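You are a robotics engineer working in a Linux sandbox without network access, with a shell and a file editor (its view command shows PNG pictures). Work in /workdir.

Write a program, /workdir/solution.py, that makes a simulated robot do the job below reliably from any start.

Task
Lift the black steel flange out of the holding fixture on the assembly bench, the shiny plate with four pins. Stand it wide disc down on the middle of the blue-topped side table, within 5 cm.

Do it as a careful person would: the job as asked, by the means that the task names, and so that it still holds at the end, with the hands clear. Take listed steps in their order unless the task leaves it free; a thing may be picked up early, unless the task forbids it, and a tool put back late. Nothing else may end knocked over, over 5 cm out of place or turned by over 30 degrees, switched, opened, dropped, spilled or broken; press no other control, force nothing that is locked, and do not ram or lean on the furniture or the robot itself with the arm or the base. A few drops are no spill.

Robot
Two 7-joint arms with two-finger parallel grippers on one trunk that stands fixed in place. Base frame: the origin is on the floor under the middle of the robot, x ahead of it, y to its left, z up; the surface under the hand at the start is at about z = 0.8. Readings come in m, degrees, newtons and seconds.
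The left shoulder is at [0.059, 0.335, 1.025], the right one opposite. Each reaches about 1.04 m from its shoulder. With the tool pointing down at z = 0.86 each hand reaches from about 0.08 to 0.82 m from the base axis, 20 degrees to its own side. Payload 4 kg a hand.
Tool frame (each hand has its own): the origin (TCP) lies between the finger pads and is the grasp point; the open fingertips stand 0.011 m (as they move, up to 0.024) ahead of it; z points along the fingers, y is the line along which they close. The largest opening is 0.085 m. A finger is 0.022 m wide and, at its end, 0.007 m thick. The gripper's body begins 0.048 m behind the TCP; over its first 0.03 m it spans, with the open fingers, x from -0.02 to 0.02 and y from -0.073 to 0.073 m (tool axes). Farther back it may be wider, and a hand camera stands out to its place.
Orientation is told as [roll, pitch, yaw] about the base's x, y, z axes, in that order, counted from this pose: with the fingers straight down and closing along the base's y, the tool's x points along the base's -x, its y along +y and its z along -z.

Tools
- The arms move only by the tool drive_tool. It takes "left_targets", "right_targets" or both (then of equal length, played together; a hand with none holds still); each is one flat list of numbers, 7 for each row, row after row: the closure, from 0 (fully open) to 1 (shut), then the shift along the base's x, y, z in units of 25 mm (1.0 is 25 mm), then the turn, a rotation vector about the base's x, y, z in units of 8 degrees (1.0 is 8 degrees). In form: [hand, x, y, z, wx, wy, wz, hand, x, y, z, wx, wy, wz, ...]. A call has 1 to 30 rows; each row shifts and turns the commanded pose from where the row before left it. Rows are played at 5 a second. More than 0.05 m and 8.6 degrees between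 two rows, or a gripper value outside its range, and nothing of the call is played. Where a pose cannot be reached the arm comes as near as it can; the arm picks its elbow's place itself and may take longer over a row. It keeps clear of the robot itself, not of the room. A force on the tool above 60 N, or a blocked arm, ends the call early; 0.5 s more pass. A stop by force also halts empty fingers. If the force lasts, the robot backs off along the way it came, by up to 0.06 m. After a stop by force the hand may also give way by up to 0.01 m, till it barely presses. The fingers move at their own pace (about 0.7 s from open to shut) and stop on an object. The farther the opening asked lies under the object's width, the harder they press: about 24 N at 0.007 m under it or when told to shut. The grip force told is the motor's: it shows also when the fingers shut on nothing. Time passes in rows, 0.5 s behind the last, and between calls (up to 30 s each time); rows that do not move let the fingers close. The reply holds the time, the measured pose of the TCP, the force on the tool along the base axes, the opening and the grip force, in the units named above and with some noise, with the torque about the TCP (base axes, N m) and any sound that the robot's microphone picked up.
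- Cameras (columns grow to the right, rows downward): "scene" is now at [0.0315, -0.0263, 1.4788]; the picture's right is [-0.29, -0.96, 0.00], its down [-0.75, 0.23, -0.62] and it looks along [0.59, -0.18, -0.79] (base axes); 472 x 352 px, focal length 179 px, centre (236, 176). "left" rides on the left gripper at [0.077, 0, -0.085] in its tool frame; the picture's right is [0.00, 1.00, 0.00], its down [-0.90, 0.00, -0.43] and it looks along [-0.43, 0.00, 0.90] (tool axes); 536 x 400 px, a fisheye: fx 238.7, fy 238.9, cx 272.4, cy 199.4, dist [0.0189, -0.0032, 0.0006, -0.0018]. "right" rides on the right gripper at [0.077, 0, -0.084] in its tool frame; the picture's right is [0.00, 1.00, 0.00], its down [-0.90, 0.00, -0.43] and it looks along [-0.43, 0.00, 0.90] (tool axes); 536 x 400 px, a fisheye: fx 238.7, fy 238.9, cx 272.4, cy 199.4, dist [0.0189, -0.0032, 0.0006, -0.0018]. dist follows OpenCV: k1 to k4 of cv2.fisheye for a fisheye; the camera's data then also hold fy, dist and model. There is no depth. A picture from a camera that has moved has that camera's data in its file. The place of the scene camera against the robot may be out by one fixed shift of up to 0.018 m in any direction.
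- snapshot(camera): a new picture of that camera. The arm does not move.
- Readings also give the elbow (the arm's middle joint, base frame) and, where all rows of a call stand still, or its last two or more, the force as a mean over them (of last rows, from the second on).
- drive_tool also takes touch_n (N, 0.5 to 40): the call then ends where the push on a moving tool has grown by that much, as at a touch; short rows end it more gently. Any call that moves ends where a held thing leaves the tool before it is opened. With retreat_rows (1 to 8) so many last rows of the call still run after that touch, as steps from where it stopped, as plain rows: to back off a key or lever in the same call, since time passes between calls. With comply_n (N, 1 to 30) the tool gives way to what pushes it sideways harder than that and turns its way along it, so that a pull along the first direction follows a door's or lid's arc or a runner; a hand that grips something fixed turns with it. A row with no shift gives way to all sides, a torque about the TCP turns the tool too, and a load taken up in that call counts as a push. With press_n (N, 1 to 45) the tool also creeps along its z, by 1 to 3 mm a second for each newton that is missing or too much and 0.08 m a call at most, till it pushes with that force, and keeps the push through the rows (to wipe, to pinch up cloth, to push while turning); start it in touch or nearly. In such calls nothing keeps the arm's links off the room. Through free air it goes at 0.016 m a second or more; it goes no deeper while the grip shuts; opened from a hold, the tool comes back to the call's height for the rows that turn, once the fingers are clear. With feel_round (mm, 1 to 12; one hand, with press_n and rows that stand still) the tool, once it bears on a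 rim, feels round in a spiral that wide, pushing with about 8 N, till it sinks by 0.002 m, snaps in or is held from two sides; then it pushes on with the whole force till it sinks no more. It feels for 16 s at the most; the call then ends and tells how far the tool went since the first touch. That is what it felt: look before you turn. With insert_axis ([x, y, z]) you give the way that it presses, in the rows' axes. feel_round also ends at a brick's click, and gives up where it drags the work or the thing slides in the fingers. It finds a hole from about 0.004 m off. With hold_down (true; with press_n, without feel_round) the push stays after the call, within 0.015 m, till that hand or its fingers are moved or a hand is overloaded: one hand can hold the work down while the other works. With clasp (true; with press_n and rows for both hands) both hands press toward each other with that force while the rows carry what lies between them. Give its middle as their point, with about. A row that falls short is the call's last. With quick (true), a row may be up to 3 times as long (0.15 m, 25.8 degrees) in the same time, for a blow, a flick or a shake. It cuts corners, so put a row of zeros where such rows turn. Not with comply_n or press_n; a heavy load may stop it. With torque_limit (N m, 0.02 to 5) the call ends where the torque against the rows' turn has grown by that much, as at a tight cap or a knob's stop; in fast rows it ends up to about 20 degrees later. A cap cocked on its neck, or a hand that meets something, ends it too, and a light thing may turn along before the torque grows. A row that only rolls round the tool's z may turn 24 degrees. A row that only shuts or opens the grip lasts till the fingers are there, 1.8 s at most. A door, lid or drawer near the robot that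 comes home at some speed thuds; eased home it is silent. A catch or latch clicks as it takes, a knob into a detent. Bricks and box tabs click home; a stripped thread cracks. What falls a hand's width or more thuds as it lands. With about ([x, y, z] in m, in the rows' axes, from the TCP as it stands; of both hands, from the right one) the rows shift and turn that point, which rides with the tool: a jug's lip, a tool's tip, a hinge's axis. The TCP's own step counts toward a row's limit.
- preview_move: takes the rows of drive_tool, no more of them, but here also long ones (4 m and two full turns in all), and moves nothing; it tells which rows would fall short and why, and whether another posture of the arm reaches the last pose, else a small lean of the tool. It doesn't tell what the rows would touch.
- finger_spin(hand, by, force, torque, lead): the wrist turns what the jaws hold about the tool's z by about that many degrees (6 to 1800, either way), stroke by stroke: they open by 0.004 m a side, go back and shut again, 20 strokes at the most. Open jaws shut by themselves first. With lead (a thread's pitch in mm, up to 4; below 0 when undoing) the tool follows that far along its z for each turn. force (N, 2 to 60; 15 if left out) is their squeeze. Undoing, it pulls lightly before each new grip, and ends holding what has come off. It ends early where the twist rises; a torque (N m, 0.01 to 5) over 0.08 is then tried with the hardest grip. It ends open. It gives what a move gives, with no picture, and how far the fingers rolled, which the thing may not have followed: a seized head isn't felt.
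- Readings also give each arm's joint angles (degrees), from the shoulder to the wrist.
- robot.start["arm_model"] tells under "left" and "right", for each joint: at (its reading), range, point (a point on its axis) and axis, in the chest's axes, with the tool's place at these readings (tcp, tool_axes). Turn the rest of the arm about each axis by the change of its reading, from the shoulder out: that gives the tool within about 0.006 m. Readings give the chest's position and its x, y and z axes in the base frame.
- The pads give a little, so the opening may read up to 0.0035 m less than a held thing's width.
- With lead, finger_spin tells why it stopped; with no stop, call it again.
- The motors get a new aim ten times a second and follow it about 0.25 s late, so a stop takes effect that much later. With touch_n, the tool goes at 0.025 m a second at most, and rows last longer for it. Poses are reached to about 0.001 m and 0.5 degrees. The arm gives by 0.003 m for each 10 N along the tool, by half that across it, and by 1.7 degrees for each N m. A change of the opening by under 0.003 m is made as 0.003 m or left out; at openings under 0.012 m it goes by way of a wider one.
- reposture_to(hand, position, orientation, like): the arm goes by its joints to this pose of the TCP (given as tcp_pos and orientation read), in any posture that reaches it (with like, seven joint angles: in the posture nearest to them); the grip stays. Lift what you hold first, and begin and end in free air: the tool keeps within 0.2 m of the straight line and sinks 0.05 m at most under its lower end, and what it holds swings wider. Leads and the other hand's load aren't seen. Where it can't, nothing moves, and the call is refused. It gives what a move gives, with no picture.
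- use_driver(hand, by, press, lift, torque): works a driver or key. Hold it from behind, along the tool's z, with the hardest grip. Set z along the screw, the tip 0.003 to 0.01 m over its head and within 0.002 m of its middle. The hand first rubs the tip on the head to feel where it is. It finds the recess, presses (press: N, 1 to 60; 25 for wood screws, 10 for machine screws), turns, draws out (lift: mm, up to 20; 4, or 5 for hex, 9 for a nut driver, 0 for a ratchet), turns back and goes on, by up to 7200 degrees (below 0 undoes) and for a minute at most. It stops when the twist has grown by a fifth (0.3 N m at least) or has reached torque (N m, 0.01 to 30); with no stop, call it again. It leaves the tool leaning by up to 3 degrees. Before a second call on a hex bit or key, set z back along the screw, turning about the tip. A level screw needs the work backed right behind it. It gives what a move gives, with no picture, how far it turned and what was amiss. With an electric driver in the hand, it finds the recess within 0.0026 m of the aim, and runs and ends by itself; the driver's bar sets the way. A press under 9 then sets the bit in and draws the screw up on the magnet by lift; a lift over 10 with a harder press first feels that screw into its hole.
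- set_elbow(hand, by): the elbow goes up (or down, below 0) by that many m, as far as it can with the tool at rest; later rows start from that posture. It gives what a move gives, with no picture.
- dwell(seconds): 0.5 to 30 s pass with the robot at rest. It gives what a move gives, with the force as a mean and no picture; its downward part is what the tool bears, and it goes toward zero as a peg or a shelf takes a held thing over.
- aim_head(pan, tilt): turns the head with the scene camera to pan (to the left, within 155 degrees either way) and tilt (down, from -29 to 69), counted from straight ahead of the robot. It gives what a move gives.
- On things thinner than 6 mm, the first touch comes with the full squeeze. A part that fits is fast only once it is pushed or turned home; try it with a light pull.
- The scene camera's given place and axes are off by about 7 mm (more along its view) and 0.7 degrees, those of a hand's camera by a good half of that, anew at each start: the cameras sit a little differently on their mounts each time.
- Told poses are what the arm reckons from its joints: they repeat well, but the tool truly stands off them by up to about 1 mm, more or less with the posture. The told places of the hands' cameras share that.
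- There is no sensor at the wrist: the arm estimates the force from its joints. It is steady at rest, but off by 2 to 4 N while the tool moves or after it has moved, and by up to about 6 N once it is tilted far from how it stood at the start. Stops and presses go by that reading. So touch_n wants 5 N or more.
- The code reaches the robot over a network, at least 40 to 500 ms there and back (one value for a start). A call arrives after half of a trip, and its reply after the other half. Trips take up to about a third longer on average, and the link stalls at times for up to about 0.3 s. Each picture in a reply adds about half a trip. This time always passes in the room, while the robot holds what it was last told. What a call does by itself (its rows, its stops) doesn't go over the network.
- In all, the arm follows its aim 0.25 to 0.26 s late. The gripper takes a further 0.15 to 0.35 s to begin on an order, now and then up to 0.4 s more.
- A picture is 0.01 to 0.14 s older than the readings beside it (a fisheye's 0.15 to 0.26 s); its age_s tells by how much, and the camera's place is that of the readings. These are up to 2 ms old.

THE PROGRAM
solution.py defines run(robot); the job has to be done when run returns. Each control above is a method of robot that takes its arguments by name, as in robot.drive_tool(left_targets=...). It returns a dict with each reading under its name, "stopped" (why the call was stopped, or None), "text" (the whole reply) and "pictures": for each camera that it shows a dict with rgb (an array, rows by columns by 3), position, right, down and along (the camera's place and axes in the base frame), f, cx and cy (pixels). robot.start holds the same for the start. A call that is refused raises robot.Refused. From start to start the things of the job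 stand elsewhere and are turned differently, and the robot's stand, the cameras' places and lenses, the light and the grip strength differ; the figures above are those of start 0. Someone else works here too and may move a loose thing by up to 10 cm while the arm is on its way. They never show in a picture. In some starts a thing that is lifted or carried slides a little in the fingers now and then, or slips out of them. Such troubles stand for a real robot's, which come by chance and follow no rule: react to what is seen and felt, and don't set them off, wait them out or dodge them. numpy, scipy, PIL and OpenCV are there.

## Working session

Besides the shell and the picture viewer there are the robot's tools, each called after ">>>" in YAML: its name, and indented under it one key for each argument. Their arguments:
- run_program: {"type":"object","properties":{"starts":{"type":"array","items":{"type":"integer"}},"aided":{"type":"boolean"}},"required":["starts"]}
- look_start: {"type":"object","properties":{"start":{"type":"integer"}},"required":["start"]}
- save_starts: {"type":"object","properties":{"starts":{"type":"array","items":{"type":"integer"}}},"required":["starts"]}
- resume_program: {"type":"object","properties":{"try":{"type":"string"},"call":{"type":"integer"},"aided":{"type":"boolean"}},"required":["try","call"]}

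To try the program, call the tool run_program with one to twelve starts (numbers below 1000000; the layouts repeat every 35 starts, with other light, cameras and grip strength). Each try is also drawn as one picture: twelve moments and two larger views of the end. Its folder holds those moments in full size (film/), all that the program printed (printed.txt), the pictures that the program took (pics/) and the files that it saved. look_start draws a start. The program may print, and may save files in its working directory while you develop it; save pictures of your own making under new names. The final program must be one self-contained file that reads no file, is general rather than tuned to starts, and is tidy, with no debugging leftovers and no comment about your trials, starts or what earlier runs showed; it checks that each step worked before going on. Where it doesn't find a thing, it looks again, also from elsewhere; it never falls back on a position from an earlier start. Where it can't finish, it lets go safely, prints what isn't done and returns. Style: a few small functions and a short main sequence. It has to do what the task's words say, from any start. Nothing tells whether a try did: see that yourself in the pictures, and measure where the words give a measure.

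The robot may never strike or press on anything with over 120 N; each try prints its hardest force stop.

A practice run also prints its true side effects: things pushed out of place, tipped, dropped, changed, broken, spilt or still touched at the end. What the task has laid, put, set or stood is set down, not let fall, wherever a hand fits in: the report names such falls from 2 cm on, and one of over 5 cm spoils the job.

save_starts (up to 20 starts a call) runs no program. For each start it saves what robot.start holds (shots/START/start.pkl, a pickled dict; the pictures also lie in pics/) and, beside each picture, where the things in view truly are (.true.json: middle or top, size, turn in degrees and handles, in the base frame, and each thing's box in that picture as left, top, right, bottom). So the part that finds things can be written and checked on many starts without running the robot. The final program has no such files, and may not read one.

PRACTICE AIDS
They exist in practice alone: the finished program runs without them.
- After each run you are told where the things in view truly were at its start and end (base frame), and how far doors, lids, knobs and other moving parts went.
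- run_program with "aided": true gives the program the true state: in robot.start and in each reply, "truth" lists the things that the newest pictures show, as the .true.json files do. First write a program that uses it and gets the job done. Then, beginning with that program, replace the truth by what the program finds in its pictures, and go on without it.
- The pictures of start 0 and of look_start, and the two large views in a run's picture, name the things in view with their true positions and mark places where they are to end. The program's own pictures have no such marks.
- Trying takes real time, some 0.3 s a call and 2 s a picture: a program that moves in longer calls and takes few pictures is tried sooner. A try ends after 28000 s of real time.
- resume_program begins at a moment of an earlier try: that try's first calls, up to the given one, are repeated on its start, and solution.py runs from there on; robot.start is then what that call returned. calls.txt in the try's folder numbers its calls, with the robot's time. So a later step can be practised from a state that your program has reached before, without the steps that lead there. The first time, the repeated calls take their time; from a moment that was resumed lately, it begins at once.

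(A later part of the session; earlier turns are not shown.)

```bash
cd /workdir && cp main.py solution.py && cat -n main.py | sed -n 1,330p
```

```text
     1	"""Lift the steel flange out of its fixture and stand it on the middle of the blue side table.
     2	
     3	Where no one arm bears the flange at both places, the first stands it on the near corner of
     4	the table and the second takes it on from there. Lengths are in m, in the base frame.
     5	"""
     6	from collections import namedtuple
     7	from contextlib import suppress
     8	from itertools import chain, product
     9	
    10	import cv2
    11	import numpy as np
    12	from scipy.spatial.transform import Rotation
    13	
    14	UP = np.array([0.0, 0.0, 1.0])
    15	FINGERS_DOWN = np.diag([-1.0, 1.0, -1.0])
    16	
    17	# Shapes of the things; a height counts from the thing's foot.
    18	TABLE_Z, ROUGH_BENCH_Z = 0.8, 0.87
    19	DISC_R, DISC_H, HUB_H, RING_R, BORE_R = 0.055, 0.012, 0.065, 0.0215, 0.0125
    20	POST_PITCH, FOOT_R, FOOT_H, COLLAR_R, COLLAR_H, PIN_R, PIN_H = 0.14, 0.024, 0.006, 0.022, 0.058, 0.003, 0.095
    21	PLATE_R, PLATE_H, BRUSH_R, BRUSH_H = 0.22, 0.02, 0.055, 0.15
    22	
    23	# The arm: link lengths, masses at elbow, wrist and loaded TCP (kg), what the shoulder bears (N m).
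    24	UPPER_ARM, FOREARM, HAND = 0.4208, 0.3143, 0.31
    25	MASSES = (1.98, 1.96, 2.28)
    26	SHOULDER_LIMIT = 32.5
    27	WORKING_POSTURE, ELBOW_UP, ELBOW_OUT = [-20, 30, -15, 70, 10, 60, 0], 10, 70
    28	# The gripper as boxes in tool axes: half x, half y, first z, last z.
    29	GRIPPER = ((0.011, 0.042, -0.01, 0.022), (0.0135, 0.048, -0.04, -0.008), (0.0115, 0.068, -0.09, -0.026),
    30	           (0.02, 0.045, -0.09, -0.022), (0.04, 0.04, -0.3, -0.07))
    31	OPEN, AJAR, SHUT = 0.0, 0.22, 1.0
    32	
    33	HOVER, RAISE, CLEARANCE, SAFE_Z, TOLERANCE, ATTEMPTS = 0.13, 0.018, 0.032, 1.1, 0.025, 20
    34	
    35	Table = namedtuple("Table", "centre sides half")
    36	Flange = namedtuple("Flange", "foot axis")
    37	Grasp = namedtuple("Grasp", "yaw tilt height swivel")
    38	
    39	
    40	class Unfinished(Exception):
    41	    """The job cannot be taken any further."""
    42	
    43	
    44	# Geometry
    45	
    46	def norm(v):
    47	    return np.linalg.norm(v, axis=-1)
    48	
    49	
    50	def unit(v):
    51	    return v / norm(v)[..., None]
    52	
    53	
    54	def apart(a, b):
    55	    """Distance in plan."""
    56	    return norm(a[..., :2] - b[..., :2])
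    57	
    58	
    59	def at_height(points, z):
    60	    return points * [1, 1, 0] + np.multiply.outer(z, UP)
    61	
    62	
    63	def heading(degrees):
    64	    a = np.radians(degrees)
    65	    return np.stack([np.cos(a), np.sin(a), 0 * a], -1)
    66	
    67	
    68	def grid(centre, half, step):
    69	    """Level square of points round centre."""
    70	    g = np.arange(-half, half + step / 2, step)
    71	    return centre + np.stack(np.meshgrid(g, g, [0.0], indexing="ij"), -1).reshape(-1, 3)
    72	
    73	
    74	def tool_axes(yaw, tilt, axis=UP):
    75	    """Fingers pointing down the axis, their tips tilted toward yaw, the camera on that side."""
    76	    lean = Rotation.from_rotvec(np.cross(UP, axis) / np.sinc(np.arccos(axis[2]) / np.pi))
    77	    angles = np.stack(np.broadcast_arrays(yaw, -tilt, 180), -1)
    78	    return (lean * Rotation.from_euler("ZYZ", angles, degrees=True)).as_matrix() @ FINGERS_DOWN
    79	
    80	
    81	def way_out(axes):
    82	    """The steepest way in which open fingers slide off what lies between them."""
    83	    across = axes[..., 1]
    84	    return unit(UP - across[..., 2:] * across)
    85	
    86	
    87	def nearest_on(table, points, inset):
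    88	    """Nearest places on the table that are at least inset from its edges."""
    89	    local = (points - table.centre) @ table.sides.T
    90	    return table.centre + np.clip(local, inset - table.half, table.half - inset) @ table.sides
    91	
    92	
    93	# Seeing
    94	
    95	class View:
    96	    """A picture that is read at points of the base frame; nan where they are out of sight."""
    97	
    98	    def __init__(self, picture, shift=0.0):
    99	        self.cam, self.eye = picture, picture["position"] + shift
   100	        self.axes = np.array([picture["right"], picture["down"], picture["along"]]).T
   101	        log = np.log(cv2.GaussianBlur(picture["rgb"].astype(np.float32), (0, 0), 0.7) + 10)
   102	        blue, light = log[..., 2] - log[..., 0], log[..., 1]
   103	        bright = light > np.percentile(light, 70)
   104	        self.blue = blue - np.median(blue[bright])
   105	        self.light = light - np.median(light[bright])
   106	        self.ground = self.light + 1.5 * self.blue
   107	
   108	    def pixels(self, points):
   109	        x, y, z = np.moveaxis(np.float32((points - self.eye) @ self.axes), -1, 0)
   110	        cam = self.cam
   111	        if cam.get("model") == "fisheye":
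   112	            r = np.hypot(x, y) + 1e-9
   113	            t = np.arctan2(r, z)
   114	            s = np.where(t < 1.08, t * np.polyval(np.float32([*cam["dist"][::-1], 1]), t * t), 9) / r
   115	        else:
   116	            s = 1 / np.maximum(z, 1e-3)
   117	        return cam["cx"] + cam["f"] * x * s, cam["cy"] + cam.get("fy", cam["f"]) * y * s
   118	
   119	    def read(self, image, points):
   120	        u, v = (np.float32(a).reshape(len(a), -1) for a in self.pixels(points))
   121	        return cv2.remap(image, u, v, cv2.INTER_LINEAR, borderValue=np.nan).reshape(points.shape[:-1])
   122	
   123	    def edge(self, image, points, outward):
   124	        """How much brighter it is outside an edge than inside, from -1 to 1."""
   125	        step = self.read(image, points + outward) - self.read(image, points - outward)
   126	        return np.nan_to_num(step / (abs(step) + 0.4))
   127	
   128	
   129	def best_fit(score, candidates, spread, gap=0.006):
   130	    """Parameters that score best, by a random search that narrows round the best candidates."""
   131	    rng, pool = np.random.default_rng(0), candidates
   132	    for k, width in enumerate(np.geomspace(gap, gap / 6, 13)):
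   133	        scores = np.concatenate([score(part, width) for part in np.array_split(pool, len(pool) // 5000 + 1)])
   134	        best = pool[np.argsort(-scores)[:30]]
   135	        pool = np.vstack([best, rng.normal(rng.choice(best, 1200), np.multiply(spread, 0.72 ** k))])
   136	    return best[0], score(best[:1], 0.002)[0]
   137	
   138	
   139	def camera_shift(view, tcp, axes, width):
   140	    """Mounting error of a hand camera in tool axes, from the outline of the open finger pads."""
   141	    outline = []
   142	    for y in (-width / 2, width / 2):
   143	        outline += [(0.011 * x, y, z, x, 0, 0) for x in (-1, 1) for z in np.linspace(-0.022, 0.006, 8)]
   144	        outline += [(x, y, 0.011, 0, 0, 1) for x in np.linspace(-0.006, 0.006, 5)]
   145	    points, outward = np.hsplit(np.array(outline), 2)
   146	
   147	    def score(shifts, gap):
   148	        return view.edge(view.light, tcp + (points - shifts[:, None]) @ axes.T, gap * outward @ axes.T).mean(1)
   149	    shift, quality = best_fit(score, np.zeros((1, 3)), 0.005, 0.0036)
   150	    return shift if quality > 0.38 else None
   151	
   152	
   153	def find_table(view):
   154	    """The blue patch of a table top's size."""
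   155	    step, count = 0.005, 401
   156	    points = grid([0.7, 0.0, TABLE_Z], step * (count - 1) / 2, step).reshape(count, count, 3)
   157	    blue = (view.read(view.blue, points) > 0.15) & (view.read(view.light, points) > -1.1)
   158	    patches, labels = cv2.connectedComponents(cv2.morphologyEx(np.uint8(blue), cv2.MORPH_OPEN, np.ones((7, 7))))
   159	    for label in range(1, patches):
   160	        centre, size, yaw = cv2.minAreaRect(np.float32(points[labels == label][:, :2]))
   161	        filled = np.sum(labels == label) * step ** 2 / np.prod(size)
   162	        if 0.5 < min(size) < 0.63 < max(size) < 0.74 and filled > 0.6:
   163	            return Table(np.array([*centre, TABLE_Z]), heading([yaw, yaw + 90]), np.array(size) / 2)
   164	    return None
   165	
   166	
   167	def dark_spots(view, points, arms):
   168	    """Those points within reach that look like a dark disc on a brighter ground, the likeliest first."""
   169	    sight = unit(points - view.eye)
   170	    hidden = np.min([norm(np.cross(sight, arm.pos + 0.08 * UP - view.eye)) for arm in arms], 0) < 0.12
   171	    near = np.min([apart(points, arm.shoulder) for arm in arms], 0) < 0.9
   172	    points, rays = points[near & ~hidden & (points[:, 0] > 0.35)], heading(np.arange(0, 360, 20))
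   173	    disc = view.read(view.light + 2 * abs(view.blue), points[:, None] + DISC_H * UP + 0.75 * DISC_R * rays)
   174	    around = view.read(view.ground, points[:, None] + np.vstack([0.075 * rays, 0.1 * rays]))
   175	    contrast = np.nan_to_num(np.percentile(around, 35, axis=1).clip(max=0) - np.median(disc, axis=1))
   176	    while contrast.max() > 0.3:
   177	        spot = points[contrast.argmax()]
   178	        contrast[apart(points, spot) < 0.15] = 0
   179	        yield spot
   180	
   181	
   182	def axis_of(lean):
   183	    angle = norm(lean)[..., None]
   184	    return np.concatenate([lean * np.sinc(angle / np.pi), np.cos(angle)], -1)
   185	
   186	
   187	def rays_round(axis, count):
   188	    a = np.linspace(0, 2 * np.pi, count, endpoint=False)[:, None]
   189	    across = unit(np.cross(axis, [1.0, 0.01, 0.0]))
   190	    return np.cos(a) * across + np.sin(a) * np.cross(axis, across)
   191	
   192	
   193	def hub_score(view, top, rays, gap):
   194	    """Fit of the bright ring on top of the hub and of the bore in it."""
   195	    ring = view.edge(view.light, top + RING_R * rays, -gap * rays)
   196	    bore = abs(view.edge(view.light, top + BORE_R * rays, gap * rays))
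   197	    return 0.6 * ring.mean(1) + 0.4 * bore.mean(1)
   198	
   199	
   200	def flange_score(view, poses, gap):
   201	    """Fit of the dark disc and the hub; a pose is the top of the hub and the lean of the axis (rad)."""
   202	    top, axis = poses[:, None, :3], axis_of(poses[:, None, 3:])
   203	    foot, rays = top - HUB_H * axis, rays_round(axis, 32)
   204	    far_side = np.sum(rays * (view.eye - foot), -1, keepdims=True) < DISC_R
   205	    rim = view.edge(view.ground, foot + far_side * DISC_H * axis + DISC_R * rays, gap * rays)
   206	    return 0.6 * rim.mean(1) + 0.4 * hub_score(view, top, rays[:, ::2], gap)
   207	
   208	
   209	def find_flange(view, near):
   210	    """The flange near a place, standing or leaning: each likely hub is tried at all depths and leans."""
   211	    tops = grid(at_height(near, near[2] + HUB_H), 0.16, 0.003)
   212	    sight = unit(view.eye - tops)
   213	    likely = np.max([hub_score(view, tops[:, None], rays_round(axis, 16), 0.004)
   214	                     for axis in (UP, sight[:, None])], 0)
   215	    leans, fits = grid(0, 0.8, 0.08)[:, :2], []
   216	    for _ in range(4):
   217	        k = likely.argmax()
   218	        likely[apart(tops, tops[k]) < 0.02] = -1
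   219	        poses = np.array([[*tops[k] + depth * sight[k], *lean]
   220	                          for depth, lean in product(np.arange(-0.08, 0.07, 0.012), leans)])
   221	        fits.append(best_fit(lambda p, gap: flange_score(view, p, gap), poses, [0.003, 0.003, 0.008, 0.06, 0.06]))
   222	    pose, quality = max(fits, key=lambda fit: fit[1])
   223	    if quality < 0.35:
   224	        return None
   225	    axis = axis_of(pose[3:]) if norm(pose[3:]) > 0.05 else UP
   226	    return Flange(pose[:3] - HUB_H * axis, axis)
   227	
   228	
   229	def find_posts(view, near):
   230	    """Feet of the fixture's four posts, each a dark foot partly hidden by a bright collar."""
   231	    rays = heading(np.arange(0, 360, 24))
   232	
   233	    def feet_of(poses):
   234	        return poses[..., None, :3] + POST_PITCH / np.sqrt(2) * heading(poses[..., 3:] + np.arange(45, 360, 90))
   235	
   236	    def score(poses, gap):
   237	        feet = feet_of(poses).reshape(-1, 1, 3)
   238	        facing = np.sum(unit(view.eye - feet) * rays, -1)
   239	        foot = view.edge(view.light, feet + FOOT_H * UP + FOOT_R * rays, gap * rays)
   240	        collar = view.edge(view.light, feet + COLLAR_H * UP + COLLAR_R * rays, -gap * rays)
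   241	        return (foot * (facing > -0.1) + collar * (facing > 0)).reshape(len(poses), -1).mean(1)
   242	    poses = np.array([[*centre, yaw] for centre, yaw in product(grid(near, 0.18, 0.008), range(0, 90, 6))])
   243	    pose, quality = best_fit(score, poses, [0.004, 0.004, 0.003, 3], 0.005)
   244	    return at_height(feet_of(pose), near[2]) if quality > 0.26 else None
   245	
   246	
   247	def find_brush(view, near):
   248	    """Places on the bench over which a thin, upright stick of wood may stand."""
   249	    feet = grid(near, 0.42, 0.005)
   250	    stem = feet[:, None] + np.linspace(0.5, 0.87, 6)[:, None] * BRUSH_H * UP
   251	    aside = 0.028 * unit(np.cross(stem - view.eye, UP))
   252	    beside = np.minimum(view.read(view.blue, stem + aside), view.read(view.blue, stem - aside)).clip(max=0)
   253	    wooden = np.sum(beside - view.read(view.blue, stem) > 0.2, 1) >= 5
   254	    return np.unique(np.round(feet[wooden] / 0.02) * 0.02, axis=0)
   255	
   256	
   257	# Moving
   258	
   259	class Arm:
   260	    """One arm, with the pose and closure that it was last told."""
   261	
   262	    def __init__(self, robot, hand):
   263	        self.robot, self.hand, self.side = robot, hand, 1 if hand == "left" else -1
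   264	        self.shoulder = np.add(robot.start["arm_model"][hand]["point"][1], robot.start["chest position"])
   265	        self.reply, self.closure, self.parked, self.unladen = robot.start, OPEN, False, 0.0
   266	        self.shift, self.view = np.zeros(3), None
   267	        self.pos, self.axes = self.measured()
   268	
   269	    def reading(self, name):
   270	        return self.reply[f"{self.hand}_{name}"]
   271	
   272	    def measured(self):
   273	        turn = Rotation.from_euler("xyz", self.reading("orientation"), degrees=True)
   274	        return np.array(self.reading("tcp_pos")), turn.as_matrix() @ FINGERS_DOWN
   275	
   276	    def grips(self):
   277	        return self.closure == SHUT and 0.04 < self.reading("width") < 0.056
   278	
   279	    def bears(self):
   280	        return self.grips() and self.reading("finger_force") > 10 and self.reading("wrist_force")[2] < self.unladen - 6
   281	
   282	    def bearing(self, points):
   283	        offset = points - self.shoulder
   284	        return np.degrees(np.arctan2(offset[..., 1], offset[..., 0]))
   285	
   286	    def elbow(self, pos, axes, swivel):
   287	        """The elbow, from the shoulder, when swung outward by swivel degrees from its highest place."""
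   288	        wrist = pos - HAND * axes[..., 2] - self.shoulder
   289	        span, along, swivel = norm(wrist)[..., None], unit(wrist), np.radians(swivel)[..., None]
   290	        left = unit(np.cross(UP, along))
   291	        middle = (UPPER_ARM ** 2 - FOREARM ** 2 + span ** 2) / (2 * span)
   292	        swing = np.cos(swivel) * np.cross(along, left) + self.side * np.sin(swivel) * left
   293	        return middle * along + np.sqrt((UPPER_ARM ** 2 - middle ** 2).clip(0)) * swing
   294	
   295	    def overload(self, pos, axes, swivel):
   296	        """N m by which holding the flange there overtaxes the shoulder; large near full stretch."""
   297	        elbow, tcp = self.elbow(pos, axes, swivel), pos - self.shoulder
   298	        wrist = tcp - HAND * axes[..., 2]
   299	        moment = 9.81 * sum(mass * place for mass, place in zip(MASSES, (elbow, wrist, tcp)))
   300	        torque = np.sum(moment[..., :2] * unit(elbow[..., :2]), -1)
   301	        return (torque - SHOULDER_LIMIT).clip(0) + 500 * (norm(wrist) - 0.715).clip(0)
   302	
   303	    def follow(self, poses, step=0.045, **options):
   304	        """Drive through poses (place, axes); False where the way was cut short."""
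   305	        rows, self.parked = [], False
   306	        for pos, axes in poses:
   307	            shift, turn = pos - self.pos, Rotation.from_matrix(axes @ self.axes.T).as_rotvec(degrees=True)
   308	            count = int(max(norm(shift) / step, norm(turn) / 7)) + 1
   309	            rows += [[self.closure, *shift / count / 0.025, *turn / count / 8]] * count
   310	            self.pos, self.axes = pos, axes
   311	        for part in np.array_split(rows, (len(rows) + 29) // 30):
   312	            self.reply = self.robot.drive_tool(**{f"{self.hand}_targets": part.ravel().tolist()}, **options)
   313	            if self.reply["stopped"]:
   314	                break
   315	        if self.reply["stopped"] or self.closure != SHUT:
   316	            self.pos, self.axes = self.measured()
   317	        return not self.reply["stopped"]
   318	
   319	    def move(self, pos, **options):
   320	        return self.follow([(pos, self.axes)], **options)
   321	
   322	    def grip(self, closure):
   323	        self.closure = closure
   324	        self.move(self.pos)
   325	
   326	    def travel(self, pos, axes):
   327	        """Go a long way with an open hand, rising first."""
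   328	        self.closure = OPEN
   329	        risen = at_height(self.pos, max(self.pos[2], min(pos[2], SAFE_Z)))
   330	        if not self.follow([(risen, self.axes), (pos, axes)]):
```

```bash
cd /workdir && cat -n main.py | sed -n 330,640p
```

```text
   330	        if not self.follow([(risen, self.axes), (pos, axes)]):
   331	            raise Unfinished(f"the {self.hand} arm's way is blocked")
   332	
   333	    def rest_pose(self):
   334	        return self.shoulder + 0.45 * heading(10.0 * self.side) + 0.17 * UP, tool_axes(10 * self.side, 15)
   335	
   336	    def ready(self):
   337	        """Take up the working posture, at rest beside the work."""
   338	        pos, axes = self.rest_pose()
   339	        orientation = Rotation.from_matrix(axes @ FINGERS_DOWN).as_euler("xyz", degrees=True)
   340	        with suppress(self.robot.Refused):
   341	            self.reply = self.robot.reposture_to(hand=self.hand, position=pos.tolist(),
   342	                                                 orientation=orientation.tolist(), like=WORKING_POSTURE)
   343	        self.pos, self.axes = self.measured()
   344	        self.parked = norm(self.pos - pos) < 0.02
   345	        self.park()
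   346	
   347	    def park(self):
   348	        if not self.parked:
   349	            self.travel(*self.rest_pose())
   350	            self.parked = True
   351	
   352	    def swing_elbow(self, swivel):
   353	        height = self.shoulder[2] + self.elbow(self.pos, self.axes, swivel)[2]
   354	        if height < self.reading("elbow")[2] - 0.02:
   355	            self.reply = self.robot.set_elbow(hand=self.hand, by=float(height - self.reading("elbow")[2]))
   356	
   357	    def look(self):
   358	        picture = self.robot.snapshot(camera=self.hand)["pictures"][self.hand]
   359	        tcp, axes = self.measured()
   360	        if self.closure == OPEN:
   361	            shift = camera_shift(View(picture), tcp, axes, self.reading("width"))
   362	            self.shift = self.shift if shift is None else shift
   363	        self.view = View(picture, axes @ self.shift)
   364	        return self.view
   365	
   366	    def views(self, place, height):
   367	        """Views down on a place from above it, then from either side of that."""
   368	        yaw, distance = self.bearing(place), apart(place, self.shoulder)
   369	        back = np.interp(distance, (0.5, 0.7, 0.9), (0.06, 0.12, 0.26))
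   370	        for aside in (0, 0.06, -0.06):
   371	            pos = place - back * heading(yaw) + aside * heading(yaw + 90) + height * UP
   372	            self.travel(pos, tool_axes(yaw, np.interp(distance, (0.5, 0.7), (15, 25))))
   373	            yield self.look()
   374	
   375	
   376	def head_view(robot):
   377	    return View(robot.snapshot(camera="scene")["pictures"]["scene"])
   378	
   379	
   380	def head_views(robot):
   381	    """What the head sees as it stands, then turned ahead and to either side."""
   382	    yield head_view(robot)
   383	    for pan in (30, -30, 0):
   384	        robot.aim_head(pan=pan, tilt=50)
   385	        yield head_view(robot)
   386	
   387	
   388	def first_find(views, find, *args):
   389	    return next((found for found in (find(view, *args) for view in views) if found is not None), None)
   390	
   391	
   392	# The job
   393	
   394	class Workplace:
   395	    """The table, and what stands up from the bench as columns: x, y, top, radius."""
   396	
   397	    def __init__(self, robot, arms):
   398	        rough = first_find(head_views(robot), find_table)
   399	        if rough is None:
   400	            raise Unfinished("the blue side table is not to be seen")
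   401	        self.table_arm, self.bench_arm = sorted(arms, key=lambda arm: apart(arm.shoulder, rough.centre))
   402	        self.table = first_find(self.table_arm.views(rough.centre, 0.4), find_table)
   403	        if self.table is None:
   404	            raise Unfinished("the middle of the side table cannot be made out")
   405	        self.robot, self.posts, self.bench_z, self.columns = robot, None, ROUGH_BENCH_Z, np.zeros((0, 4))
   406	
   407	    def note_bench(self, arm, flange):
   408	        """Find the posts round the flange and the brush, with the arm over them."""
   409	        if self.posts is None:
   410	            self.posts = first_find(chain([arm.view], arm.views(flange.foot, 0.2)), find_posts, flange.foot)
   411	            if self.posts is None:
   412	                raise Unfinished("the pins of the fixture cannot be made out")
   413	            self.bench_z = flange.foot[2]
   414	        between = at_height((self.posts.mean(0) + self.table.centre) / 2, self.bench_z)
   415	        brush = np.vstack([find_brush(view, between) for view in (head_view(self.robot), arm.view)])
   416	        brush = brush[~self.over_table(brush, 0)]
   417	        parts = (self.posts, COLLAR_H, COLLAR_R), (self.posts, PIN_H, PIN_R), (brush, BRUSH_H, BRUSH_R)
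   418	        self.columns = np.array([(x, y, self.bench_z + h, r) for feet, h, r in parts for x, y, _ in feet])
   419	
   420	    def room(self, points):
   421	        """Distances in plan from points to the side of each column."""
   422	        return apart(points[..., None, :], self.columns) - self.columns[:, 3]
   423	
   424	    def over_table(self, points, inset=DISC_R + 0.02):
   425	        return apart(nearest_on(self.table, points, inset), points) < 1e-6
   426	
   427	    def beneath(self, points):
   428	        return at_height(points, np.where(self.over_table(points), TABLE_Z, self.bench_z))
   429	
   430	    def passing_height(self, points):
   431	        """Height at which the foot of the flange passes safely over these places."""
   432	        tops = np.where(self.room(points) < DISC_R + 0.009, self.columns[:, 2], 0).max(-1)
   433	        bare_bench = ~self.over_table(points) & (apart(points, self.posts.mean(0)) > PLATE_R + DISC_R)
   434	        return np.maximum(self.beneath(points)[..., 2] - PLATE_H * bare_bench, tops) + CLEARANCE
   435	
   436	    def arm_for(self, place):
   437	        near = apart(place, self.table_arm.shoulder) < max(0.7, apart(place, self.bench_arm.shoulder))
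   438	        return self.table_arm if near else self.bench_arm
   439	
   440	    def goal_for(self, arm):
   441	        return self.table.centre if arm is self.table_arm else nearest_on(self.table, arm.shoulder, 0.13)
   442	
   443	    def is_done(self, flange):
   444	        return flange.axis[2] > 0.99 and norm(flange.foot - self.table.centre) < TOLERANCE
   445	
   446	
   447	def guesses(robot, arms, work, last):
   448	    """Places where the flange may be: where it was last, then what the head sees."""
   449	    if last is not None:
   450	        yield last
   451	    for arm in arms:
   452	        arm.park()
   453	    for view in head_views(robot):
   454	        yield from dark_spots(view, work.beneath(grid([0.7, 0.0, 0.0], 0.7, 0.009)), arms)
   455	
   456	
   457	def locate(robot, arms, work, last):
   458	    """The flange, and the arm that is to take it, looking down on it."""
   459	    for guess in guesses(robot, arms, work, last):
   460	        arm = work.arm_for(guess)
   461	        for other in arms:
   462	            if other is not arm:
   463	                other.park()
   464	        flange = first_find(arm.views(guess, 0.24), find_flange, guess)
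   465	        if flange is not None:
   466	            return arm, flange
   467	    raise Unfinished("the flange is not to be seen with its hub upward")
   468	
   469	
   470	def gripper_room(pos, axes, columns):
   471	    """Least distance from the gripper, in each of many poses, to the tops of the columns."""
   472	    points = np.array([(x, y, top) + r * ray for x, y, top, r in columns
   473	                       for ray in heading(np.arange(0, 360, 30))]).reshape(-1, 3)
   474	    room = np.ones(len(pos))
   475	    x, y, z = np.moveaxis((points - pos[:, None]) @ axes, -1, 0)
   476	    for half_x, half_y, first, last in GRIPPER:
   477	        beyond = np.stack([abs(x) - half_x, abs(y) - half_y, np.maximum(first - z, z - last)], -1)
   478	        room = np.minimum(room, (norm(beyond.clip(0)) + beyond.max(-1).clip(max=0)).min(1, initial=1))
   479	    return room
   480	
   481	
   482	def plan_grasp(arm, work, flange):
   483	    """A deep, upright grasp of the hub that clears the posts and that the shoulder bears."""
   484	    options = product(range(-70, 71, 5), range(13, 57, 3), (0.043, 0.047, 0.051, 0.055, 0.058))
   485	    turn, tilt, height = np.array(list(options)).T
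   486	    yaw, goal, swivels = arm.bearing(flange.foot) + turn, work.goal_for(arm), np.array([[ELBOW_UP], [ELBOW_OUT]])
   487	    pos, axes = flange.foot + np.outer(height, flange.axis), tool_axes(yaw, tilt, flange.axis)
   488	    held = ((pos, axes), (pos + HOVER * UP, axes), (pos + HOVER * UP, tool_axes(yaw, tilt)),
   489	            (goal + np.outer(height, UP), tool_axes(arm.bearing(goal), tilt)))
   490	    overload = np.max([arm.overload(*pose, swivels) for pose in held], 0)
   491	    columns = work.columns[work.room(flange.foot) < 0.2]
   492	    room = np.min([gripper_room(pos + back * way_out(axes), axes, columns) for back in (0, 0.015, 0.03, 0.045)], 0)
   493	    cost = (tilt / 10 + abs(turn) / 40 + 150 * height + swivels / 60 + 1.5 * overload + 10 * (overload - 1.1).clip(0)
   494	            + 300 * (0.008 - room).clip(0) + 1000 * (0.004 - room).clip(0))
   495	    return Grasp(*(values.flat[cost.argmin()] for values in np.broadcast_arrays(yaw, tilt, height, swivels)))
   496	
   497	
   498	def plan_route(arm, work, start, grasp):
   499	    """Places for the foot of the flange on a low curve to the goal, between the posts and round the brush."""
   500	    goal, t = work.goal_for(arm), np.linspace(0, 1, 40)[:, None]
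   501	    bends = grid((start + goal) / 2, 0.45, 0.018)
   502	    bends = bends[bends[:, 0] > min(start[0], goal[0])]
   503	    paths = at_height((1 - t) ** 2 * start + 2 * t * (1 - t) * bends[:, None] + t ** 2 * goal, 0)
   504	    steps = norm(np.diff(paths, axis=1, prepend=paths[:, :1]))
   505	    gone = steps.cumsum(1)
   506	    ramps = (abs(gone[:, None] - gone[..., None]) - 0.03).clip(0)
   507	    paths = at_height(paths, np.max(work.passing_height(paths)[:, None] - ramps, -1))
   508	    axes = tool_axes(arm.bearing(paths).ravel(), grasp.tilt).reshape(*paths.shape, 3)
   509	    overload = arm.overload(paths + grasp.height * UP, axes, grasp.swivel)
   510	    crowding = (1 - work.room(paths).min(-1) / (DISC_R - 0.01)).clip(0)
   511	    cost = np.sum(steps * (1 + 5 * (paths[..., 2] - TABLE_Z) + 5 * crowding + 3 * overload), 1)
   512	    best = cost.argmin()
   513	    even = np.linspace(0, gone[best, -1], int(gone[best, -1] / 0.02) + 2)
   514	    return np.stack([np.interp(even, gone[best], values) for values in paths[best].T], -1)
   515	
   516	
   517	def take(arm, work, flange):
   518	    """Shut the fingers on the hub, after a last look from close by; gives the flange and the grasp."""
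   519	    for _ in range(4):
   520	        grasp = plan_grasp(arm, work, flange)
   521	        axes, arm.closure = tool_axes(grasp.yaw, grasp.tilt, flange.axis), AJAR
   522	        arm.follow([(flange.foot + grasp.height * flange.axis + (HOVER - grasp.height) * way_out(axes), axes)])
   523	        if grasp.swivel == ELBOW_OUT:
   524	            arm.swing_elbow(grasp.swivel)
   525	        before, flange = flange, find_flange(arm.look(), flange.foot)
   526	        if flange is None:
   527	            return None
   528	        if apart(flange.foot, before.foot) < 0.005 and norm(flange.axis - before.axis) < 0.1:
   529	            arm.unladen = arm.reading("wrist_force")[2]
   530	            way = [(flange.foot + grasp.height * flange.axis + back * way_out(axes), axes) for back in (0.06, 0)]
   531	            if not arm.follow(way, step=0.005, touch_n=10):
   532	                return None
   533	            arm.grip(SHUT)
   534	            return (flange, grasp) if arm.grips() else None
   535	    return None
   536	
   537	
   538	def free_place(work, flange):
   539	    """The nearest place, just above where it stands, from which the flange can rise past the posts."""
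   540	    places = grid(flange.foot + RAISE * UP, 0.05, 0.002)
   541	    rim = np.vstack([DISC_R * rays_round(flange.axis, 32) + height * flange.axis for height in (0, DISC_H)])
   542	    below = places[0, 2] + rim[:, 2] < work.columns[:, 2:3] + 0.008
   543	    reach = np.where(below, unit(work.columns[:, :2] - places[:, None, :2]) @ rim[:, :2].T, -1).max(-1)
   544	    room = (work.room(places) - reach).min(-1).clip(max=0.01)
   545	    return places[np.argmax(room - 0.2 * apart(places, flange.foot))]
   546	
   547	
   548	def carry(arm, work, flange, grasp):
   549	    """Raise the flange, edge it away from the posts, lift it out and bring it over the goal."""
   550	    free, hold = free_place(work, flange), grasp.height * flange.axis
   551	    route = plan_route(arm, work, free, grasp)
   552	    top = at_height(free, max(free[2], route[0, 2] + DISC_R * norm(flange.axis[:2])))
   553	    if not (arm.follow([(arm.pos + RAISE * UP, arm.axes), (free + hold, arm.axes)], step=0.005) and arm.bears()
   554	            and arm.move(top + hold, step=0.008) and arm.bears()):
   555	        return False
   556	    route = np.vstack([top, route[1:], work.goal_for(arm) + CLEARANCE * UP])
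   557	    yaws = arm.bearing(route) + np.linspace(grasp.yaw - arm.bearing(top), 0, len(route))
   558	    return arm.follow(zip(route + grasp.height * UP, tool_axes(yaws, grasp.tilt)), step=0.03) and arm.bears()
   559	
   560	
   561	def let_go(arm):
   562	    """Lower what is held till it is borne, open and draw back; True if it was set down by touch."""
   563	    stood = False
   564	    if arm.closure == SHUT and not arm.bears():
   565	        arm.grip(SHUT)
   566	    if arm.grips():
   567	        arm.move(at_height(arm.pos, TABLE_Z + 0.02), step=0.003, touch_n=14)
   568	        stood = arm.grips() and "force" in (arm.reply["stopped"] or "")
   569	    if arm.closure != OPEN:
   570	        arm.grip(AJAR)
   571	        arm.move(arm.pos + 0.08 * way_out(arm.axes), step=0.02)
   572	    return stood
   573	
   574	
   575	def move_flange(robot, arms):
   576	    work, last, stood = Workplace(robot, arms), None, False
   577	    for _ in range(ATTEMPTS):
   578	        arm, flange = locate(robot, arms, work, last)
   579	        if stood and work.is_done(flange):
   580	            return
   581	        last = flange.foot
   582	        if arm is work.arm_for(flange.foot):
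   583	            if work.posts is None or not work.over_table(flange.foot):
   584	                work.note_bench(arm, flange)
   585	            taken = take(arm, work, flange)
   586	            carried = taken is not None and carry(arm, work, *taken)
   587	            stood = let_go(arm) and carried
   588	            last = work.beneath(arm.pos)
   589	    raise Unfinished("the flange could not be kept in the fingers")
   590	
   591	
   592	def run(robot):
   593	    arms = [Arm(robot, "left"), Arm(robot, "right")]
   594	    try:
   595	        for arm in arms:
   596	            arm.ready()
   597	        move_flange(robot, arms)
   598	        for arm in arms:
   599	            arm.park()
   600	        print("The flange stands on the middle of the side table.")
   601	    except (Unfinished, robot.Refused) as reason:
   602	        for arm in arms:
   603	            let_go(arm)
   604	        print(f"Not done: the flange is not known to stand on the middle of the side table: {reason}.")
```

```bash
cd /workdir && cat dbg.py && echo ------- && cat t7.py && echo ------ && cat sl.py && echo ----- && cat sh.sh && ls && ls runs | tail -30
```

```text
# ---- development harness
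import pickle as _pk, time as _tm, traceback as _tb
_LOG=[]; _TXT=[]
def _fmt(x):
    if isinstance(x,(np.ndarray,list,tuple)) and not hasattr(x,'_fields'):
        try: return str(np.round(np.array(x,float),4).tolist())
        except Exception: return '('+', '.join(_fmt(y) for y in x)+')'
    if hasattr(x,'_fields'): return type(x).__name__+'('+', '.join(_fmt(y) for y in x)+')'
    if isinstance(x,(float,np.floating)): return f'{x:.3f}'
    return str(x)[:60]
_TR={}
class _Rb:
    def __init__(s,r): s.r=r; s.start=r.start; s.Refused=r.Refused; s.last=r.start
    def __getattr__(s,n):
        def f(**k):
            q=getattr(s.r,n)(**k)
            for t in q.get('truth',[]): _TR[t['name']]=t
            fl=_TR.get('dark drive flange',{}); fl=f"T{fl.get('centre')} {fl.get('tilt')}" if fl else ''
            if n=='snapshot':
                _LOG.append(dict(cam=k['camera'],pic=q['pictures'][k['camera']],r={a:b for a,b in s.last.items() if a not in('pictures','text')},truth=dict(_TR)))
                _TXT.append(f"  snap {len(_LOG)-1} {k['camera']} {fl}")
            else:
                s.last=q; h=k.get('hand') or ('left' if 'left_targets' in k else 'right')
                ex=[(a,q[a]) for a in q if not a.startswith(('left_','right_','chest','head','text','truth','pict','clock','stop','left joints','right joints'))]
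                _TXT.append(f"  {n[:5]} {h[0]} t{q['clock']} n{len(k.get(h+'_targets',[]))//7} {q[h+'_tcp_pos']} F{q[h+'_wrist_force']} w{q[h+'_width']} g{q[h+'_finger_force']} e{np.round(q[h+'_elbow'],2).tolist()} j{[round(x) for x in q[h+'_joint angles']]} {(q['stopped'] or '')[:80]} {ex or ''} {fl}")
            return q
        return f
def _wrap(name,show=lambda r:_fmt(r)):
    g=globals()[name]
    def f(*a,**k):
        t=_tm.process_time(); r=g(*a,**k); _TXT.append(f"{name} {_tm.process_time()-t:.1f}s {show(r)}"); return r
    globals()[name]=f
for _n in('find_table','find_flange','find_posts','camera_shift','plan_grasp','carry','let_go'): _wrap(_n)
_wrap('best_fit',lambda r:f'q={r[1]:.2f}'); _wrap('find_brush',lambda r:f'{len(r)} {_fmt(r[::4,:2])}'); _wrap('plan_route',lambda r:_fmt(np.round(r[::4],2)))
_run=run
def run(robot):
    try: _run(_Rb(robot))
    except Exception: print(_tb.format_exc()[-900:])
    finally:
        _pk.dump(_LOG,open('log.pkl','wb')); open('log.txt','w').write('\n'.join(_TXT)+'\n')
-------
import pickle,time,types,sys,importlib,cv2,mont
M=importlib.import_module(sys.argv[1]); globals().update({k:v for k,v in vars(M).items() if not k.startswith('__')})
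from ev3 import truth
np.set_printoptions(precision=3,suppress=True,linewidth=170)
seen=set(); ims=[]
for s in range(35):
    st=pickle.load(open(f'shots/{s}/start.pkl','rb')); T=truth(s); tb=np.array(T['side table']['top']); f=Flange(np.r_[T['dark drive flange']['centre'][:2],0.87],UP)
    if tuple(f.foot) in seen: continue
    seen.add(tuple(f.foot))
    rb=types.SimpleNamespace(start=st); arms=[Arm(rb,'left'),Arm(rb,'right')]
    w=Workplace.__new__(Workplace); w.table=Table(tb,heading([0,90]),np.array([.33,.28])); w.bench_z=0.87
    w.table_arm,w.bench_arm=sorted(arms,key=lambda a:apart(a.shoulder,w.table.centre)); a=w.bench_arm
    P=np.array([tb[:2]-np.sign(tb[1])*np.array([0.146+i,0.67+j]) for i in(-.07,.07) for j in(-.07,.07)]); w.posts=np.c_[P,[0.87]*4]
    C=[(x,y,0.87+h,r) for h,r in((COLLAR_H,COLLAR_R),(PIN_H,PIN_R)) for x,y in P]
    if 'grease brush' in T: C+=[(*T['grease brush']['centre'][:2],1.02,getattr(M,'BRUSH_R',0.03))]
    w.columns=np.array(C)
    g=plan_grasp(a,w,f); fr=free_place(w,f)
    t=time.time(); r=plan_route(a,w,fr,g); t=time.time()-t
    print(s,f.foot[:2],(fr-f.foot)[:2],'over %.1f pin %.0f len %.2f'%(a.overload(r+g.height*UP,tool_axes(a.bearing(r),g.tilt),g.swivel).max(),1000*w.room(r)[:,4:8].min(),len(r)*.02),np.int32((r[::2,2]-.8)*1000),round(t,1))
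    im=np.full((400,400,3),255,np.uint8); px=lambda p:(int((0.3+0.35*np.sign(-tb[1])*1-p[1]+(0 if tb[1]<0 else 0.5))/0.0025),int((1.1-p[0])/0.0025))
    for c in C: cv2.circle(im,px(c),int(c[3]/.0025),(0,0,0),1)
    cv2.rectangle(im,px(tb[:2]+[.33,.28]),px(tb[:2]-[.33,.28]),(0,0,255),1)
    for p in r: cv2.circle(im,px(p),2,(int(np.clip((p[2]-.83)*1400,0,255)),150,0),-1)
    cv2.putText(im,str(s),(5,20),0,.7,(255,0,0),2); ims.append(im)
mont.mont(ims,5,'v/a.png')
------
import glob,re,sys
n=0;S={}
for d in sorted(glob.glob('runs/0*/log.txt')):
    T=open(d).read().split('\n'); s=int(d.split('start')[1].split('/')[0]); S.setdefault(s,0)
    if int(d[5:8])<int(sys.argv[1]): continue
    for i,l in enumerate(T):
        if l.startswith('carry') and 'False' in l and not T[i-1].startswith('DROP'):
            j=max(k for k in range(i) if T[k].startswith('plan_route')); g=T[j-1]; e=T[i-1]
            t=lambda l:float(re.search(r' t([\d.]+)',l)[1]); S[s]+=1
            print(d[5:-8],'held %.1f'%(t(e)-t(g)),'calls',i-1-j,re.search(r'n\d+ \[.*?\]',e)[0],re.search(r'w[\d.]+ g[\d.]+',e)[0],'left' if 'left the' in e else '',e[e.index('T['):])
print(S)
-----
grep -v best_fit $1/log.txt | sed -n "$2p" | sed -E 's/ e\[.*j\[[^]]*\]//; s/stopped in row/ROW/; s/: the force on the tool changed by as much as was a?//' | grep -v -e camera_shift -e find_brush -e plan_route | cut -c1-${3:-140}
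aided1.py
aided2.py
cam.py
dbg.py
dr.py
drop.py
drop2.py
drop3.py
ev1.py
ev2.py
ev3.py
ev4.py
ev5.py
ev6.py
ev7.py
ev8.py
fing.py
kin.py
lean.pkl
lg.py
main.py
main_v1.py
main_v2.py
mont.py
o1.txt
ov.py
pics
pl.py
runs
see.py
sh.sh
shots
show.py
sl.py
solution.py
start0
sw.py
t1.py
t2.py
t2o.py
t3.py
t4.py
t5.py
t6.py
t7.py
tq.py
v
016_start25
016_start30
016_start7
017_start1
017_start14
017_start16
017_start17
017_start2
017_start20
017_start23
017_start30
017_start32
017_start5
017_start7
017_start9
020_start1033
020_start35
020_start36
020_start37
020_start40
020_start42
020_start43
020_start44
020_start45
020_start47
020_start57
020_start61
021_start1033
021_start44
021_start57
```

```bash
cd /workdir && time python3 t7.py main 2>&1 | tail -60
```

```text
0 [0.686 0.298] [-0.002  0.002] over 0.0 pin 84 len 0.60 [101 101 101 101 101 101  91  81  81  81  81  81  81  81  51] 0.4
1 [0.79 0.25] [0. 0.] over 0.0 pin 65 len 0.70 [160 160 160 160 160 143 104 101  89  81  81  81  81  81  81  81  81  53] 0.3
2 [0.79 0.3 ] [0. 0.] over 0.0 pin 65 len 0.70 [160 160 160 160 160 143 104 101  89  81  81  81  81  81  81  81  81  53] 0.3
5 [ 0.581 -0.405] [0.002 0.   ] over 0.0 pin 42 len 0.60 [165 196 196 196 195 163 123 101  92  81  81  81  81  78  40] 0.2
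7 [0.809 0.285] [-0.002 -0.018] over 0.0 pin 61 len 0.72 [184 196 196 177 160 143 103 101  98  81  81  81  81  81  81  81  81  53] 0.3
8 [0.84 0.35] [0. 0.] over 0.0 pin 65 len 0.70 [160 160 160 160 160 143 104 101  89  81  81  81  81  81  81  81  81  53] 0.3
9 [ 0.54  -0.567] [ 0.004 -0.006] over 0.0 pin 61 len 0.68 [159 160 160 161 188 196 182 152 117 101 101  90  81  81  81  81  59] 0.2
10 [0.84 0.25] [0. 0.] over 0.1 pin 65 len 0.70 [160 160 160 160 160 143 104 101  89  81  81  81  81  81  81  81  81  53] 0.3
11 [0.79 0.35] [0. 0.] over 0.0 pin 65 len 0.70 [160 160 160 160 160 143 104 101  89  81  81  81  81  81  81  81  81  53] 0.3
12 [0.799 0.369] [ 0.004 -0.004] over 0.3 pin 62 len 0.72 [184 196 196 164 160 143 103 101  98  81  81  81  81  81  81  81  81  54] 0.4
13 [0.802 0.302] [0. 0.] over 0.0 pin 64 len 0.72 [160 160 160 160 160 154 117 101  98  81  81  81  81  81  81  81  81  72] 0.3
22 [0.807 0.365] [0. 0.] over 0.0 pin 64 len 0.70 [151 160 160 160 160 140 101 101  99  81  81  81  81  81  81  81  58  32] 0.3
24 [0.84 0.3 ] [0. 0.] over 0.0 pin 65 len 0.70 [160 160 160 160 160 143 104 101  89  81  81  81  81  81  81  81  81  53] 0.3
26 [0.817 0.334] [-0.006  0.004] over 0.0 pin 65 len 0.66 [160 160 160 160 160 131 102 101  81  81  81  81  81  81  81  49  32] 0.3
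28 [0.815 0.309] [ 0.    -0.002] over 0.0 pin 64 len 0.68 [160 160 160 160 160 136 101 101  97  81  81  81  81  81  81  68  32] 0.3
real	0m12.208s
user	0m11.759s
sys	0m0.595s
```

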